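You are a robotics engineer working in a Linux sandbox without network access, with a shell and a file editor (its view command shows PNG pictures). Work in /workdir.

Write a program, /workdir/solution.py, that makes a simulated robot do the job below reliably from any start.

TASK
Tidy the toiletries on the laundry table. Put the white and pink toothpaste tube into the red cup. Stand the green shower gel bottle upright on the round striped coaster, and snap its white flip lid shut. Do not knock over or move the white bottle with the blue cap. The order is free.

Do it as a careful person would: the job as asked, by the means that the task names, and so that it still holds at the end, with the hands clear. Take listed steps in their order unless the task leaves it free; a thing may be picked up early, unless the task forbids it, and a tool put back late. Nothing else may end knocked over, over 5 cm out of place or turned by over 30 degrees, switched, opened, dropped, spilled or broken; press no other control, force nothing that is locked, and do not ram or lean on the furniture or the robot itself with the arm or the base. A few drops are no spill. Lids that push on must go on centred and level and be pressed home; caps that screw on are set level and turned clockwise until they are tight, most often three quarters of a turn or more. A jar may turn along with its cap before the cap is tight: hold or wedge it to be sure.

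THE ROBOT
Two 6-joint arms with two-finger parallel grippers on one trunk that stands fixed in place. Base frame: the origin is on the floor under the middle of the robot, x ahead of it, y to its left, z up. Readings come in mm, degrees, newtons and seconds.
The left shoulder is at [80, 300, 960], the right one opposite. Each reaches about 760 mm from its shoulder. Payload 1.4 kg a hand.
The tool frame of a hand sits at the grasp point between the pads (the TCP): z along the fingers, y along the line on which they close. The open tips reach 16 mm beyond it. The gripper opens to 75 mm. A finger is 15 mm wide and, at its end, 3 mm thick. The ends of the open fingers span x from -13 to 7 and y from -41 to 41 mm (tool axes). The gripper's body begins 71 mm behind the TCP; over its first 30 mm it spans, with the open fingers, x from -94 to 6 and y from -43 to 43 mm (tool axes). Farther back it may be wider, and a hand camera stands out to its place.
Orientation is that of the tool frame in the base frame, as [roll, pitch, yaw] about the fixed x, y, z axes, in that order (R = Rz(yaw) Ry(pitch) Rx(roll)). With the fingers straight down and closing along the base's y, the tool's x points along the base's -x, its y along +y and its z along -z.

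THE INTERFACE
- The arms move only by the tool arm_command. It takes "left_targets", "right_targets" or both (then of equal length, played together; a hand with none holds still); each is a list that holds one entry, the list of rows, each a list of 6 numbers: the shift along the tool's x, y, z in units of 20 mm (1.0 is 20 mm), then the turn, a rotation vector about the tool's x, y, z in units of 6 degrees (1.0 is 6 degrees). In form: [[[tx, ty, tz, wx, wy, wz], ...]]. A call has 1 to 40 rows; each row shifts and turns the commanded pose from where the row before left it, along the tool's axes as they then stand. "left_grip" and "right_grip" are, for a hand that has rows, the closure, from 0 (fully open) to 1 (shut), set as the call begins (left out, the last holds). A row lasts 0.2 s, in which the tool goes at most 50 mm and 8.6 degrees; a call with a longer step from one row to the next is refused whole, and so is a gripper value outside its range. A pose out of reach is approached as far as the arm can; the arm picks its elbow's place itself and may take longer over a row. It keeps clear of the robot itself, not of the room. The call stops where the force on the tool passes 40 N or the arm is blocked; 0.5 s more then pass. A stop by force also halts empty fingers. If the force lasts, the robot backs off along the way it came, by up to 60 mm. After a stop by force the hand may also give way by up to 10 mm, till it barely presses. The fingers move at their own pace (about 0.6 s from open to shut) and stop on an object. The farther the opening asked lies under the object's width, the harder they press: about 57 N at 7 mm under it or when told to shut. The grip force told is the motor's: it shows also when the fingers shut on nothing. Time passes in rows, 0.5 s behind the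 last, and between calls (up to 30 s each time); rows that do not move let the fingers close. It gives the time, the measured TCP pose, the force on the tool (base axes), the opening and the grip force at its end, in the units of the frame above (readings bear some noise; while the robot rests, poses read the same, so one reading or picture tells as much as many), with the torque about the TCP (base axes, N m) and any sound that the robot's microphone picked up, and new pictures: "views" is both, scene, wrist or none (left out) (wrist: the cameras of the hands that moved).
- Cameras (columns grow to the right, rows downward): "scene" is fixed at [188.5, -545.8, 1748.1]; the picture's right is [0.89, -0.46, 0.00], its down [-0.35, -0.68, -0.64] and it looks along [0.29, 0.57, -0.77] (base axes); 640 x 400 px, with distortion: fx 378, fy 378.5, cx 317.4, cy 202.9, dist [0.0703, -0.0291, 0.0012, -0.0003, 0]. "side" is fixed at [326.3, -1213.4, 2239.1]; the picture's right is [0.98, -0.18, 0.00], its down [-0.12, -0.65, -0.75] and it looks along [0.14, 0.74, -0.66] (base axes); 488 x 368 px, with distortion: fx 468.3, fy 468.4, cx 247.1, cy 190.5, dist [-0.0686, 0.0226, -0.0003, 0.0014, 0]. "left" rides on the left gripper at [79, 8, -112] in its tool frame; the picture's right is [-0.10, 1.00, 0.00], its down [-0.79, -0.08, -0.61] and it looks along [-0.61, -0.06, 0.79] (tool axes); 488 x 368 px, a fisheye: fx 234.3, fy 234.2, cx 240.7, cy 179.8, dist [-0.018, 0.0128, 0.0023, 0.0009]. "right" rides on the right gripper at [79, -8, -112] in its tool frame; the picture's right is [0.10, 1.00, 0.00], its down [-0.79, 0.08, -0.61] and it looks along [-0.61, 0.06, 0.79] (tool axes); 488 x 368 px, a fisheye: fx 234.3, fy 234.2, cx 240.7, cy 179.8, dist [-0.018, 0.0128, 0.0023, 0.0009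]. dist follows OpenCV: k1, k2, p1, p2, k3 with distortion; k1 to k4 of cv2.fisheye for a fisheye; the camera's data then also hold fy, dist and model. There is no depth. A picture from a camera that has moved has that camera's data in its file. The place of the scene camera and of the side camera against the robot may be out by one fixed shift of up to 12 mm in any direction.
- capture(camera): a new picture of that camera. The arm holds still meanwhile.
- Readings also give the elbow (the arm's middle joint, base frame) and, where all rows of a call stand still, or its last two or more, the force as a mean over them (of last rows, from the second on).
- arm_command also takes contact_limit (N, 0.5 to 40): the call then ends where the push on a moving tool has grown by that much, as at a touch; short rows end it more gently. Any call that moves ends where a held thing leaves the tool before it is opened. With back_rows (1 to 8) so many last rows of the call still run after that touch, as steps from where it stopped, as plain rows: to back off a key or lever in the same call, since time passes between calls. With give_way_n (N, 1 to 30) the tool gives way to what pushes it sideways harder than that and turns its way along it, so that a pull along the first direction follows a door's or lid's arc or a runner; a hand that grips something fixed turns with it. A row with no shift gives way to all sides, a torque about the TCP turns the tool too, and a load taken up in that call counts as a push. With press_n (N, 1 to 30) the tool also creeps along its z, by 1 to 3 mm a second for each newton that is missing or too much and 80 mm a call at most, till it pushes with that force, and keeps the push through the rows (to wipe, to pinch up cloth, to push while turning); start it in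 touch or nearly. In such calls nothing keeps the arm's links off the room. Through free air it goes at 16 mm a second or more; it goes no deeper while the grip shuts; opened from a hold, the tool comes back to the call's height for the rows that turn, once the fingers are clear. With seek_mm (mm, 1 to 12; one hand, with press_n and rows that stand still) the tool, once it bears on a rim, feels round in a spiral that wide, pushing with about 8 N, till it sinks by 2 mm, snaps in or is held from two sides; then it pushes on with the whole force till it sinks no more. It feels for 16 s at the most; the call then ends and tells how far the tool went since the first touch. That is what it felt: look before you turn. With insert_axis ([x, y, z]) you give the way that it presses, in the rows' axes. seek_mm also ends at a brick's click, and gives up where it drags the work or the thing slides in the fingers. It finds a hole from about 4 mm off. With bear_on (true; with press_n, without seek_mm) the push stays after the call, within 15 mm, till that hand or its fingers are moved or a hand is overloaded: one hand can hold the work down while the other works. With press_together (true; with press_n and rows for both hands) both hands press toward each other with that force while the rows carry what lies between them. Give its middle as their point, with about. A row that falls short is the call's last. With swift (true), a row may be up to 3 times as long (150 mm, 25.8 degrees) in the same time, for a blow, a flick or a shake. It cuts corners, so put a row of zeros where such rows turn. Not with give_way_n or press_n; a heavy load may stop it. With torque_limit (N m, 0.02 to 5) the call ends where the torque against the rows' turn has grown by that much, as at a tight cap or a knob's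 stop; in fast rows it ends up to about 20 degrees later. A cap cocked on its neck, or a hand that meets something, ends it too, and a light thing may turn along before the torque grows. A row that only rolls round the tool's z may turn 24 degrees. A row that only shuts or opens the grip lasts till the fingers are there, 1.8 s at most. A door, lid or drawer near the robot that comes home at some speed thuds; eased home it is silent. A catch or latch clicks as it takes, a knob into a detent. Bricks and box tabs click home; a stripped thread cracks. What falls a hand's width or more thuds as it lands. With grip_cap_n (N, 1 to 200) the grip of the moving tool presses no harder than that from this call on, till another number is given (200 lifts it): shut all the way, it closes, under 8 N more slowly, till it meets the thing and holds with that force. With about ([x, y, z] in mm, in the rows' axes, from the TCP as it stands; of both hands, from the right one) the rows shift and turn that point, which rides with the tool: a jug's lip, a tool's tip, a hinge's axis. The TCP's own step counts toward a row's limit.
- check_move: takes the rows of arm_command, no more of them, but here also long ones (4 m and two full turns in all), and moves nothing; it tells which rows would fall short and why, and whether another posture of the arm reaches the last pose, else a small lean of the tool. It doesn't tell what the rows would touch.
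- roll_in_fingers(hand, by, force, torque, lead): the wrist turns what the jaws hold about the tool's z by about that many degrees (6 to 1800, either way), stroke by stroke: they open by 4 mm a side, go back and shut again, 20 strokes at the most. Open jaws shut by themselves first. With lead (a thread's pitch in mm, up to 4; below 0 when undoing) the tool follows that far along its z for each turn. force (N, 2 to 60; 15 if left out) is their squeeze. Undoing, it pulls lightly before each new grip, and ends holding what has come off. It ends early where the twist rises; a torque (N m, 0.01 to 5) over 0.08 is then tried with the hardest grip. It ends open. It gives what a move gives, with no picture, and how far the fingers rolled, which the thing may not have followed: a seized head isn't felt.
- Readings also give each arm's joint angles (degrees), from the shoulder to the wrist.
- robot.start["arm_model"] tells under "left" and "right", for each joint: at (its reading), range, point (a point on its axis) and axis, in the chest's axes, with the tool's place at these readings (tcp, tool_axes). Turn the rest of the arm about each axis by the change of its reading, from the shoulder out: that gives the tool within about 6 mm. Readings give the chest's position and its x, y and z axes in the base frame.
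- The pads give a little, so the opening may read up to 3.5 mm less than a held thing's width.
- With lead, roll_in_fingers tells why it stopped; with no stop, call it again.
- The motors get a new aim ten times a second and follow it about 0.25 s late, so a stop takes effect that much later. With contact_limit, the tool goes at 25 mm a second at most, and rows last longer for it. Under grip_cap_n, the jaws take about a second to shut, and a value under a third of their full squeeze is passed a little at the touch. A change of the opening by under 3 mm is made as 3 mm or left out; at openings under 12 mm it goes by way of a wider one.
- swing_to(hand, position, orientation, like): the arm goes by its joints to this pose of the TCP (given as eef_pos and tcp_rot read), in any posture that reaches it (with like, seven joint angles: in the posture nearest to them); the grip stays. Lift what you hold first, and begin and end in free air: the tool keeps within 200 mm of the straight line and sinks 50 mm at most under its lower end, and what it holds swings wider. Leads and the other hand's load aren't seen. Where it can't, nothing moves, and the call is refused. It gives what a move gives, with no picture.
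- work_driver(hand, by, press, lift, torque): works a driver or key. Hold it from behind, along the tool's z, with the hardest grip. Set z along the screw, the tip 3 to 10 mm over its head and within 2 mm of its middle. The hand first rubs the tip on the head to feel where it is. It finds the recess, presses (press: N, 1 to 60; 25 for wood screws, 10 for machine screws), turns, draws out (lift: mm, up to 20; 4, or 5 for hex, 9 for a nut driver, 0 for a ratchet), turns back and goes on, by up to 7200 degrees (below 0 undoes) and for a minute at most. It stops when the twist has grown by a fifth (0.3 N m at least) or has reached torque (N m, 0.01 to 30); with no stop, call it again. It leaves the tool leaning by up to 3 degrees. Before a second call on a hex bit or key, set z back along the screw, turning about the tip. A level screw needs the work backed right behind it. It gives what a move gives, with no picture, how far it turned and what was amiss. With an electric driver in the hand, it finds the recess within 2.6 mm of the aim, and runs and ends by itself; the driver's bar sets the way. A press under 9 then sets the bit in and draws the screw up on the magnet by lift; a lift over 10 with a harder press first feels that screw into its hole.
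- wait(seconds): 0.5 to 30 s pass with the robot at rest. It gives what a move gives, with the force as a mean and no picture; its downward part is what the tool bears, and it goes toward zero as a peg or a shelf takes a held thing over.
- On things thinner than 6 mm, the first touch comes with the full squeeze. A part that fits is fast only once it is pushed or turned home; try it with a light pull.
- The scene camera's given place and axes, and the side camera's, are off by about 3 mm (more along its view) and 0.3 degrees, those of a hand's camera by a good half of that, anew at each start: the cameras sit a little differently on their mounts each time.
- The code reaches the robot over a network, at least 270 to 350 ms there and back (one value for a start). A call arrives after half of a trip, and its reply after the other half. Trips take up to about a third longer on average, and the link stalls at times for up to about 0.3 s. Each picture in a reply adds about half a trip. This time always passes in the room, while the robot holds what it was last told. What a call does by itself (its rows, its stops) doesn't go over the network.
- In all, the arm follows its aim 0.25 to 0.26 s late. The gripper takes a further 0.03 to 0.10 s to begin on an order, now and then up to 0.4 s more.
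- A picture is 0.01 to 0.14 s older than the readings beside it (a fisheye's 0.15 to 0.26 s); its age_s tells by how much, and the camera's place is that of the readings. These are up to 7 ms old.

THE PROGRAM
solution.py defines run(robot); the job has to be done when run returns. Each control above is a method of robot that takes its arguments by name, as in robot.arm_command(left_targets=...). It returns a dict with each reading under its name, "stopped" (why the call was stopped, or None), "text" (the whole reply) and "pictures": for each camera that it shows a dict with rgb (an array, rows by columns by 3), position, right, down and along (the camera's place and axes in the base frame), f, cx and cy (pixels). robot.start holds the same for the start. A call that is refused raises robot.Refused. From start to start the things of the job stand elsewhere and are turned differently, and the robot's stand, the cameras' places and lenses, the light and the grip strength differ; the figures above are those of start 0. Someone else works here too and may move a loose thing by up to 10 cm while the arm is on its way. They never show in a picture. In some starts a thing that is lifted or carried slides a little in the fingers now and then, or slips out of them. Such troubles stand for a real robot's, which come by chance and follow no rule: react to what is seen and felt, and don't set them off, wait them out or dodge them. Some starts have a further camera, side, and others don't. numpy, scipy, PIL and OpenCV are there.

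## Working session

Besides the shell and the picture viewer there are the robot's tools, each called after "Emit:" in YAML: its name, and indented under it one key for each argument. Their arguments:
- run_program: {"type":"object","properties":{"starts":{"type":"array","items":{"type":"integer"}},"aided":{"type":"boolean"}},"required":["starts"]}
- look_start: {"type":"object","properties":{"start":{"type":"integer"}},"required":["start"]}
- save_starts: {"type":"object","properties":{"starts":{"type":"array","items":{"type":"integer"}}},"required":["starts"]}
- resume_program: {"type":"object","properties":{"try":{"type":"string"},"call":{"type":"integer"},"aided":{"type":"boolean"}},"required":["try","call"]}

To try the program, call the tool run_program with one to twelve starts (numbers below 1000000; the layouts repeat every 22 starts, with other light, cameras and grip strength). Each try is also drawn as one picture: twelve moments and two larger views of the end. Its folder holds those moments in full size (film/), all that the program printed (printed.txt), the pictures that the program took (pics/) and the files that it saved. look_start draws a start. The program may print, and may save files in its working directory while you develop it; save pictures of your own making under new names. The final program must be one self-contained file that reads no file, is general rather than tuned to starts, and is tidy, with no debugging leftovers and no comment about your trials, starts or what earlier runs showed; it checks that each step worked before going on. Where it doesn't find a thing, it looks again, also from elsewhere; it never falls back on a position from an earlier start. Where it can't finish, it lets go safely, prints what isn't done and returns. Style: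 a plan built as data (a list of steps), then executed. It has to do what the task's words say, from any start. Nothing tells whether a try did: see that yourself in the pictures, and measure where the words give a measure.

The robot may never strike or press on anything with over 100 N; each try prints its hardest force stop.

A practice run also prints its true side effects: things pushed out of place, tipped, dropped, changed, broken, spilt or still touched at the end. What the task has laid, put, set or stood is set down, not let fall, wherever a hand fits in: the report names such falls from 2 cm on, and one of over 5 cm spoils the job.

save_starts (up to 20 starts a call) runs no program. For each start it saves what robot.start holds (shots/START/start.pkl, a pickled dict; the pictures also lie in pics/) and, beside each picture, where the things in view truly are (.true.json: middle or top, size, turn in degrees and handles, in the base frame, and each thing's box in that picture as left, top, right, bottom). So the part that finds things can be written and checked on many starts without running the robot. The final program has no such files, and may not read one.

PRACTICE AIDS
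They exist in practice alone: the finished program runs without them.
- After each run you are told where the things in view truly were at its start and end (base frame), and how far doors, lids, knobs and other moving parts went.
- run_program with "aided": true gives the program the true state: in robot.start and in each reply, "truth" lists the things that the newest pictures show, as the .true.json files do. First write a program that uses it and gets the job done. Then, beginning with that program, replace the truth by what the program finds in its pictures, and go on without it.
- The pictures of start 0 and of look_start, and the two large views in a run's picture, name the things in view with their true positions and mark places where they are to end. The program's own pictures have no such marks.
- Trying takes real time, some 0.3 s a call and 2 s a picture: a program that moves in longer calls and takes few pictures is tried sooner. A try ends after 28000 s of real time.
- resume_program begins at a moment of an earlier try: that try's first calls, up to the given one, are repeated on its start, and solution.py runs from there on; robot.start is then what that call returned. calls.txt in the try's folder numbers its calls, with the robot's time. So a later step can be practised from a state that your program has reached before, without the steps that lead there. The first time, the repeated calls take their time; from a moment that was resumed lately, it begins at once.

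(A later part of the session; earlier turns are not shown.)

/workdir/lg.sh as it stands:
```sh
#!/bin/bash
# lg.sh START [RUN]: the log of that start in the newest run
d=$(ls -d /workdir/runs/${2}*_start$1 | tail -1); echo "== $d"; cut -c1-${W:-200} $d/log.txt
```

Emit:
run_program:
  starts: [7,13,20,15]
  aided: true

```text
start 7: the program ran to its end; ended at 813 s after 565 calls; force stops 0; side effects: kitchen ware tipped; kitchen ware was pushed out of place; picture: runs/020_start7/film.png
truly, at the start (base frame, mm): toothpaste tube middle [480.0, -182.0, 982.0], turned 28.0 degrees; glazed cup middle [761.0, -111.0, 945.0], turned -70.0 degrees; shower gel bottle middle [493.0, -31.0, 988.0], turned -16.0 degrees; beaded coaster middle [572.0, 203.0, 904.0], turned -177.0 degrees; shower gel bottle flip lid middle [497.0, -15.0, 1097.0], turned to 70.0 degrees (shut 0.0, open 150.0); cream cleaner middle [777.0, 51.0, 1003.0], turned 32.0 degrees; laundry table right drawer middle [566.0, -423.0, 798.0], slid to 0.0 (shut 0.0, open 270.0); laundry table left drawer middle [566.0, 82.0, 798.0], slid to 0.0 (shut 0.0, open 270.0)
truly, at the end (base frame, mm): toothpaste tube middle [491.0, -7.0, 982.0], turned 14.0 degrees; glazed cup middle [844.0, -71.0, 940.0], turned -62.0 degrees; shower gel bottle middle [568.0, 206.0, 996.0], turned 125.0 degrees; beaded coaster middle [572.0, 203.0, 904.0], turned -177.0 degrees; shower gel bottle flip lid middle [568.0, 206.0, 1088.0], turned to -0.0 degrees (shut 0.0, open 150.0); cream cleaner middle [777.0, 51.0, 1003.0], turned 32.0 degrees; fuse box main breaker middle [364.0, 400.0, 1381.0], turned to 28.0 degrees (shut -28.0, open 28.0); fuse box lights breaker middle [390.0, 405.0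, 1379.0], turned to 28.0 degrees (shut -28.0, open 28.0); fuse box sockets breaker middle [408.0, 405.0, 1379.0], turned to 28.0 degrees (shut -28.0, open 28.0); fuse box cover middle [480.0, 384.0, 1357.0], turned to -0.0 degrees (shut 0.0, open 100.0); fuse box oven breaker middle [570.0, 405.0, 1379.0], turned to 28.0 degrees (shut -28.0, open 28.0); spray bottle trigger middle [500.0, -653.0, 1125.0], turned to -0.0 degrees (shut 0.0, open 20.0)
truly, parts that move: shower gel bottle flip lid turns from 0 (shut) to 150 (open) degrees: 70 at the start, -0 to 70 on the way, -0 at the end; laundry table right drawer slides from 0 (shut) to 270 (open) mm: 0 at the start, 0 to 0 on the way, 0 at the end; laundry table left drawer slides from 0 (shut) to 270 (open) mm: 0 at the start, 0 to 0 on the way, 0 at the end; fuse box main breaker turns from -28 (shut) to 28 (open) degrees: 28 at the start, 28 to 28 on the way, 28 at the end; fuse box cover turns from 0 (shut) to 100 (open) degrees: -0 at the start, -0 to -0 on the way, -0 at the end; fuse box lights breaker turns from -28 (shut) to 28 (open) degrees: 28 at the start, 28 to 28 on the way, 28 at the end; fuse box sockets breaker turns from -28 (shut) to 28 (open) degrees: 28 at the start, 28 to 28 on the way, 28 at the end; fuse box oven breaker turns from -28 (shut) to 28 (open) degrees: 28 at the start, 28 to 28 on the way, 28 at the end
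stand the gel bottle on the coaster: the bottle has slipped out of the fingers
while carrying the tube: the tube can't be put down as it is held
while carrying the tube: the tube can't be put down as it is held
while carrying the tube: the tube can't be put down as it is held
while carrying the tube: the tube can't be put down as it is held
while carrying the tube: the tube can't be put down as it is held
Not done: put the toothpaste tube into the cup

start 13: the program ran to its end; ended at 254 s after 175 calls; force stops 0; side effects: none; picture: runs/020_start13/film.png
truly, at the start (base frame, mm): toothpaste tube middle [559.0, -416.0, 982.0], turned -40.0 degrees; glazed cup middle [624.0, -183.0, 945.0], turned 52.0 degrees; shower gel bottle middle [477.0, 76.0, 988.0], turned -133.0 degrees; beaded coaster middle [550.0, 204.0, 904.0], turned 12.0 degrees; shower gel bottle flip lid middle [489.0, 65.0, 1097.0], turned to 70.0 degrees (shut 0.0, open 150.0); cream cleaner middle [849.0, -21.0, 1003.0], turned 64.0 degrees; laundry table right drawer middle [516.0, -323.0, 798.0], slid to 0.0 (shut 0.0, open 270.0); laundry table left drawer middle [516.0, 182.0, 798.0], slid to 0.0 (shut 0.0, open 270.0); spray bottle middle [450.0, -590.0, 1035.0], turned -90.0 degrees; spray bottle trigger middle [450.0, -553.0, 1125.0], turned to -0.0 degrees (shut 0.0, open 20.0)
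truly, at the end (base frame, mm): toothpaste tube middle [616.0, -179.0, 987.0], turned -16.0 degrees; glazed cup middle [624.0, -183.0, 945.0], turned 52.0 degrees; shower gel bottle middle [550.0, 203.0, 996.0], turned 149.0 degrees; beaded coaster middle [550.0, 204.0, 904.0], turned 12.0 degrees; shower gel bottle flip lid middle [550.0, 204.0, 1088.0], turned to -0.0 degrees (shut 0.0, open 150.0); cream cleaner middle [849.0, -21.0, 1003.0], turned 64.0 degrees; spray bottle trigger middle [450.0, -553.0, 1125.0], turned to -0.0 degrees (shut 0.0, open 20.0); fuse box main breaker middle [314.0, 500.0, 1381.0], turned to 28.0 degrees (shut -28.0, open 28.0); fuse box cover middle [430.0, 484.0, 1357.0], turned to -0.0 degrees (shut 0.0, open 100.0); spray bottle middle [450.0, -590.0, 1035.0], turned -90.0 degrees; fuse box oven breaker middle [520.0, 505.0, 1379.0], turned to 28.0 degrees (shut -28.0, open 28.0); laundry table right drawer middle [516.0, -323.0, 798.0], slid to 0.0 (shut 0.0, open 270.0); laundry table left drawer middle [516.0, 182.0, 798.0], slid to 0.0 (shut 0.0, open 270.0)
truly, parts that move: shower gel bottle flip lid turns from 0 (shut) to 150 (open) degrees: 70 at the start, -0 to 70 on the way, -0 at the end; laundry table right drawer slides from 0 (shut) to 270 (open) mm: 0 at the start, 0 to 0 on the way, 0 at the end; laundry table left drawer slides from 0 (shut) to 270 (open) mm: 0 at the start, 0 to 0 on the way, 0 at the end; spray bottle trigger turns from 0 (shut) to 20 (open) degrees: -0 at the start, -0 to -0 on the way, -0 at the end; fuse box cover turns from 0 (shut) to 100 (open) degrees: -0 at the start, -0 to -0 on the way, -0 at the end; fuse box oven breaker turns from -28 (shut) to 28 (open) degrees: 28 at the start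, 28 to 28 on the way, 28 at the end; fuse box main breaker turns from -28 (shut) to 28 (open) degrees: 28 at the start, 28 to 28 on the way, 28 at the end; fuse box sockets breaker turns from -28 (shut) to 28 (open) degrees: 28 at the start, 28 to 28 on the way, 28 at the end
stand the gel bottle on the coaster: the bottle has slipped out of the fingers
All done.

start 20: the program ran to its end; ended at 338 s after 248 calls; force stops 0; side effects: none; picture: runs/020_start20/film.png
truly, at the start (base frame, mm): toothpaste tube middle [631.0, -149.0, 982.0], turned 137.0 degrees; glazed cup middle [716.0, -37.0, 945.0], turned -88.0 degrees; shower gel bottle middle [492.0, 69.0, 988.0], turned 9.0 degrees; beaded coaster middle [530.0, 252.0, 904.0], turned 22.0 degrees; shower gel bottle flip lid middle [489.0, 85.0, 1097.0], turned to 70.0 degrees (shut 0.0, open 150.0); cream cleaner middle [741.0, 223.0, 1003.0], turned -171.0 degrees; spray bottle trigger middle [400.0, -603.0, 1125.0], turned to -0.0 degrees (shut 0.0, open 20.0); spray bottle middle [400.0, -640.0, 1035.0], turned -90.0 degrees; laundry table left drawer middle [466.0, 132.0, 798.0], slid to 0.0 (shut 0.0, open 270.0); laundry table right drawer middle [466.0, -373.0, 798.0], slid to 0.0 (shut 0.0, open 270.0); fuse box cover middle [380.0, 434.0, 1357.0], turned to -0.0 degrees (shut 0.0, open 100.0); fuse box main breaker middle [264.0, 450.0, 1381.0], turned to 28.0 degrees (shut -28.0, open 28.0); cream cleaner flip lid middle [741.0, 223.0, 1110.0], turned to -0.0 degrees (shut 0.0, open 150.0)
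truly, at the end (base frame, mm): toothpaste tube middle [629.0, -207.0, 911.0], turned 164.0 degrees; glazed cup middle [716.0, -37.0, 945.0], turned -88.0 degrees; shower gel bottle middle [530.0, 258.0, 996.0], turned -34.0 degrees; beaded coaster middle [531.0, 258.0, 904.0], turned 24.0 degrees; shower gel bottle flip lid middle [530.0, 258.0, 1088.0], turned to -0.0 degrees (shut 0.0, open 150.0); cream cleaner middle [741.0, 223.0, 1003.0], turned -171.0 degrees; fuse box cover middle [380.0, 434.0, 1357.0], turned to -0.0 degrees (shut 0.0, open 100.0); fuse box main breaker middle [264.0, 450.0, 1381.0], turned to 28.0 degrees (shut -28.0, open 28.0); fuse box sockets breaker middle [308.0, 455.0, 1379.0], turned to 28.0 degrees (shut -28.0, open 28.0); spray bottle trigger middle [400.0, -603.0, 1125.0], turned to -0.0 degrees (shut 0.0, open 20.0); fuse box oven breaker middle [470.0, 455.0, 1379.0], turned to 28.0 degrees (shut -28.0, open 28.0); spray bottle middle [400.0, -640.0, 1035.0], turned -90.0 degrees; laundry table right drawer middle [466.0, -373.0, 798.0], slid to 0.0 (shut 0.0, open 270.0); laundry table left drawer middle [466.0, 132.0, 798.0], slid to 0.0 (shut 0.0, open 270.0)
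truly, parts that move: shower gel bottle flip lid turns from 0 (shut) to 150 (open) degrees: 70 at the start, -0 to 70 on the way, -0 at the end; spray bottle trigger turns from 0 (shut) to 20 (open) degrees: -0 at the start, -0 to -0 on the way, -0 at the end; laundry table left drawer slides from 0 (shut) to 270 (open) mm: 0 at the start, 0 to 0 on the way, 0 at the end; laundry table right drawer slides from 0 (shut) to 270 (open) mm: 0 at the start, 0 to 0 on the way, 0 at the end; fuse box cover turns from 0 (shut) to 100 (open) degrees: -0 at the start, -0 to -0 on the way, -0 at the end; fuse box main breaker turns from -28 (shut) to 28 (open) degrees: 28 at the start, 28 to 28 on the way, 28 at the end; cream cleaner flip lid turns from 0 (shut) to 150 (open) degrees: -0 at the start, -0 to -0 on the way, -0 at the end; fuse box oven breaker turns from -28 (shut) to 28 (open) degrees: 28 at the start, 28 to 28 on the way, 28 at the end
stand the gel bottle on the coaster: the bottle has slipped out of the fingers
stand the gel bottle on the coaster: no arm can take the bottle
stand the gel bottle on the coaster: no arm can take the bottle
stand the gel bottle on the coaster: no arm can take the bottle
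stand the gel bottle on the coaster: no arm can take the bottle
put the toothpaste tube into the cup: the tube has slipped out of the fingers
put the toothpaste tube into the cup: no arm can take the tube
put the toothpaste tube into the cup: no arm can take the tube
put the toothpaste tube into the cup: no arm can take the tube
put the toothpaste tube into the cup: no arm can take the tube
put the toothpaste tube into the cup: no arm can take the tube
put the toothpaste tube into the cup: no arm can take the tube
put the toothpaste tube into the cup: no arm can take the tube
put the toothpaste tube into the cup: no arm can take the tube
put the toothpaste tube into the cup: no arm can take the tube
Not done: put the toothpaste tube into the cup

start 15: the program ran to its end; ended at 636 s after 445 calls; force stops 0; side effects: none; picture: runs/020_start15/film.png
truly, at the start (base frame, mm): toothpaste tube middle [431.0, -101.0, 982.0], turned -81.0 degrees; glazed cup middle [720.0, -67.0, 945.0], turned -28.0 degrees; shower gel bottle middle [512.0, 34.0, 988.0], turned -79.0 degrees; beaded coaster middle [598.0, 328.0, 904.0], turned -13.0 degrees; shower gel bottle flip lid middle [528.0, 37.0, 1097.0], turned to 70.0 degrees (shut 0.0, open 150.0); cream cleaner middle [856.0, 179.0, 1003.0], turned 68.0 degrees; spray bottle middle [400.0, -540.0, 1035.0], turned -90.0 degrees; laundry table left drawer middle [466.0, 232.0, 798.0], slid to 0.0 (shut 0.0, open 270.0); laundry table right drawer middle [466.0, -273.0, 798.0], slid to 0.0 (shut 0.0, open 270.0); fuse box cover middle [380.0, 534.0, 1357.0], turned to -0.0 degrees (shut 0.0, open 100.0); fuse box main breaker middle [264.0, 550.0, 1381.0], turned to 28.0 degrees (shut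 -28.0, open 28.0)
truly, at the end (base frame, mm): toothpaste tube middle [720.0, -69.0, 987.0], turned -21.0 degrees; glazed cup middle [720.0, -67.0, 945.0], turned -28.0 degrees; shower gel bottle middle [597.0, 329.0, 996.0], turned -23.0 degrees; beaded coaster middle [598.0, 328.0, 904.0], turned -13.0 degrees; shower gel bottle flip lid middle [597.0, 329.0, 1088.0], turned to -0.0 degrees (shut 0.0, open 150.0); cream cleaner middle [856.0, 179.0, 1003.0], turned 68.0 degrees; spray bottle trigger middle [400.0, -503.0, 1125.0], turned to -0.0 degrees (shut 0.0, open 20.0); spray bottle middle [400.0, -540.0, 1035.0], turned -90.0 degrees; fuse box cover middle [380.0, 534.0, 1357.0], turned to -0.0 degrees (shut 0.0, open 100.0); fuse box main breaker middle [264.0, 550.0, 1381.0], turned to 28.0 degrees (shut -28.0, open 28.0); laundry table left drawer middle [466.0, 232.0, 798.0], slid to 0.0 (shut 0.0, open 270.0); laundry table right drawer middle [466.0, -273.0, 798.0], slid to 0.0 (shut 0.0, open 270.0); fuse box oven breaker middle [470.0, 555.0, 1379.0], turned to 28.0 degrees (shut -28.0, open 28.0)
truly, parts that move: shower gel bottle flip lid turns from 0 (shut) to 150 (open) degrees: 70 at the start, -0 to 70 on the way, -0 at the end; laundry table left drawer slides from 0 (shut) to 270 (open) mm: 0 at the start, 0 to 0 on the way, 0 at the end; laundry table right drawer slides from 0 (shut) to 270 (open) mm: 0 at the start, 0 to 0 on the way, 0 at the end; fuse box cover turns from 0 (shut) to 100 (open) degrees: -0 at the start, -0 to -0 on the way, -0 at the end; fuse box main breaker turns from -28 (shut) to 28 (open) degrees: 28 at the start, 28 to 28 on the way, 28 at the end; spray bottle trigger turns from 0 (shut) to 20 (open) degrees: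 -0 at the start, -0 to -0 on the way, -0 at the end; cream cleaner flip lid turns from 0 (shut) to 150 (open) degrees: -0 at the start, -0 to -0 on the way, -0 at the end; fuse box oven breaker turns from -28 (shut) to 28 (open) degrees: 28 at the start, 28 to 28 on the way, 28 at the end
stand the gel bottle on the coaster: the bottle has slipped out of the fingers
while carrying the bottle: no clear way for the left arm
while carrying the bottle: no clear way for the left arm
while carrying the bottle: no clear way for the left arm
while carrying the bottle: no clear way for the left arm
while carrying the bottle: the left arm stopped: stopped in row 2 (left hand): the held thing left the tool; the commanded pose is now the measured one
stand the gel bottle on the coaster: the bottle has slipped out of the fingers
while carrying the bottle: the left arm stopped: stopped in row 9 (left hand): the held thing left the tool; the commanded pose is now the measured one
stand the gel bottle on the coaster: the bottle has slipped out of the fingers
while carrying the tube: the left arm stopped: stopped in row 5 (left hand): the held thing left the tool; the commanded pose is now the measured one
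put the toothpaste tube into the cup: the tube has slipped out of the fingers
while carrying the tube: the left arm stopped: stopped in row 2 (left hand): the arm was blocked; the commanded pose is now the measured one
while carrying the tube: the left arm stopped: stopped in row 2 (left hand): the arm was blocked; the commanded pose is now the measured one
while carrying the tube: the left arm stopped: stopped in row 2 (left hand): the arm was blocked; the commanded pose is now the measured one
while carrying the tube: the left arm stopped: stopped in row 14 (left hand): the arm was blocked; the commanded pose is now the measured one
while carrying the tube: no clear way for the left arm
while carrying the tube: no clear way for the left arm
while carrying the tube: no clear way for the left arm
while carrying the tube: no clear way for the left arm
All done.
```

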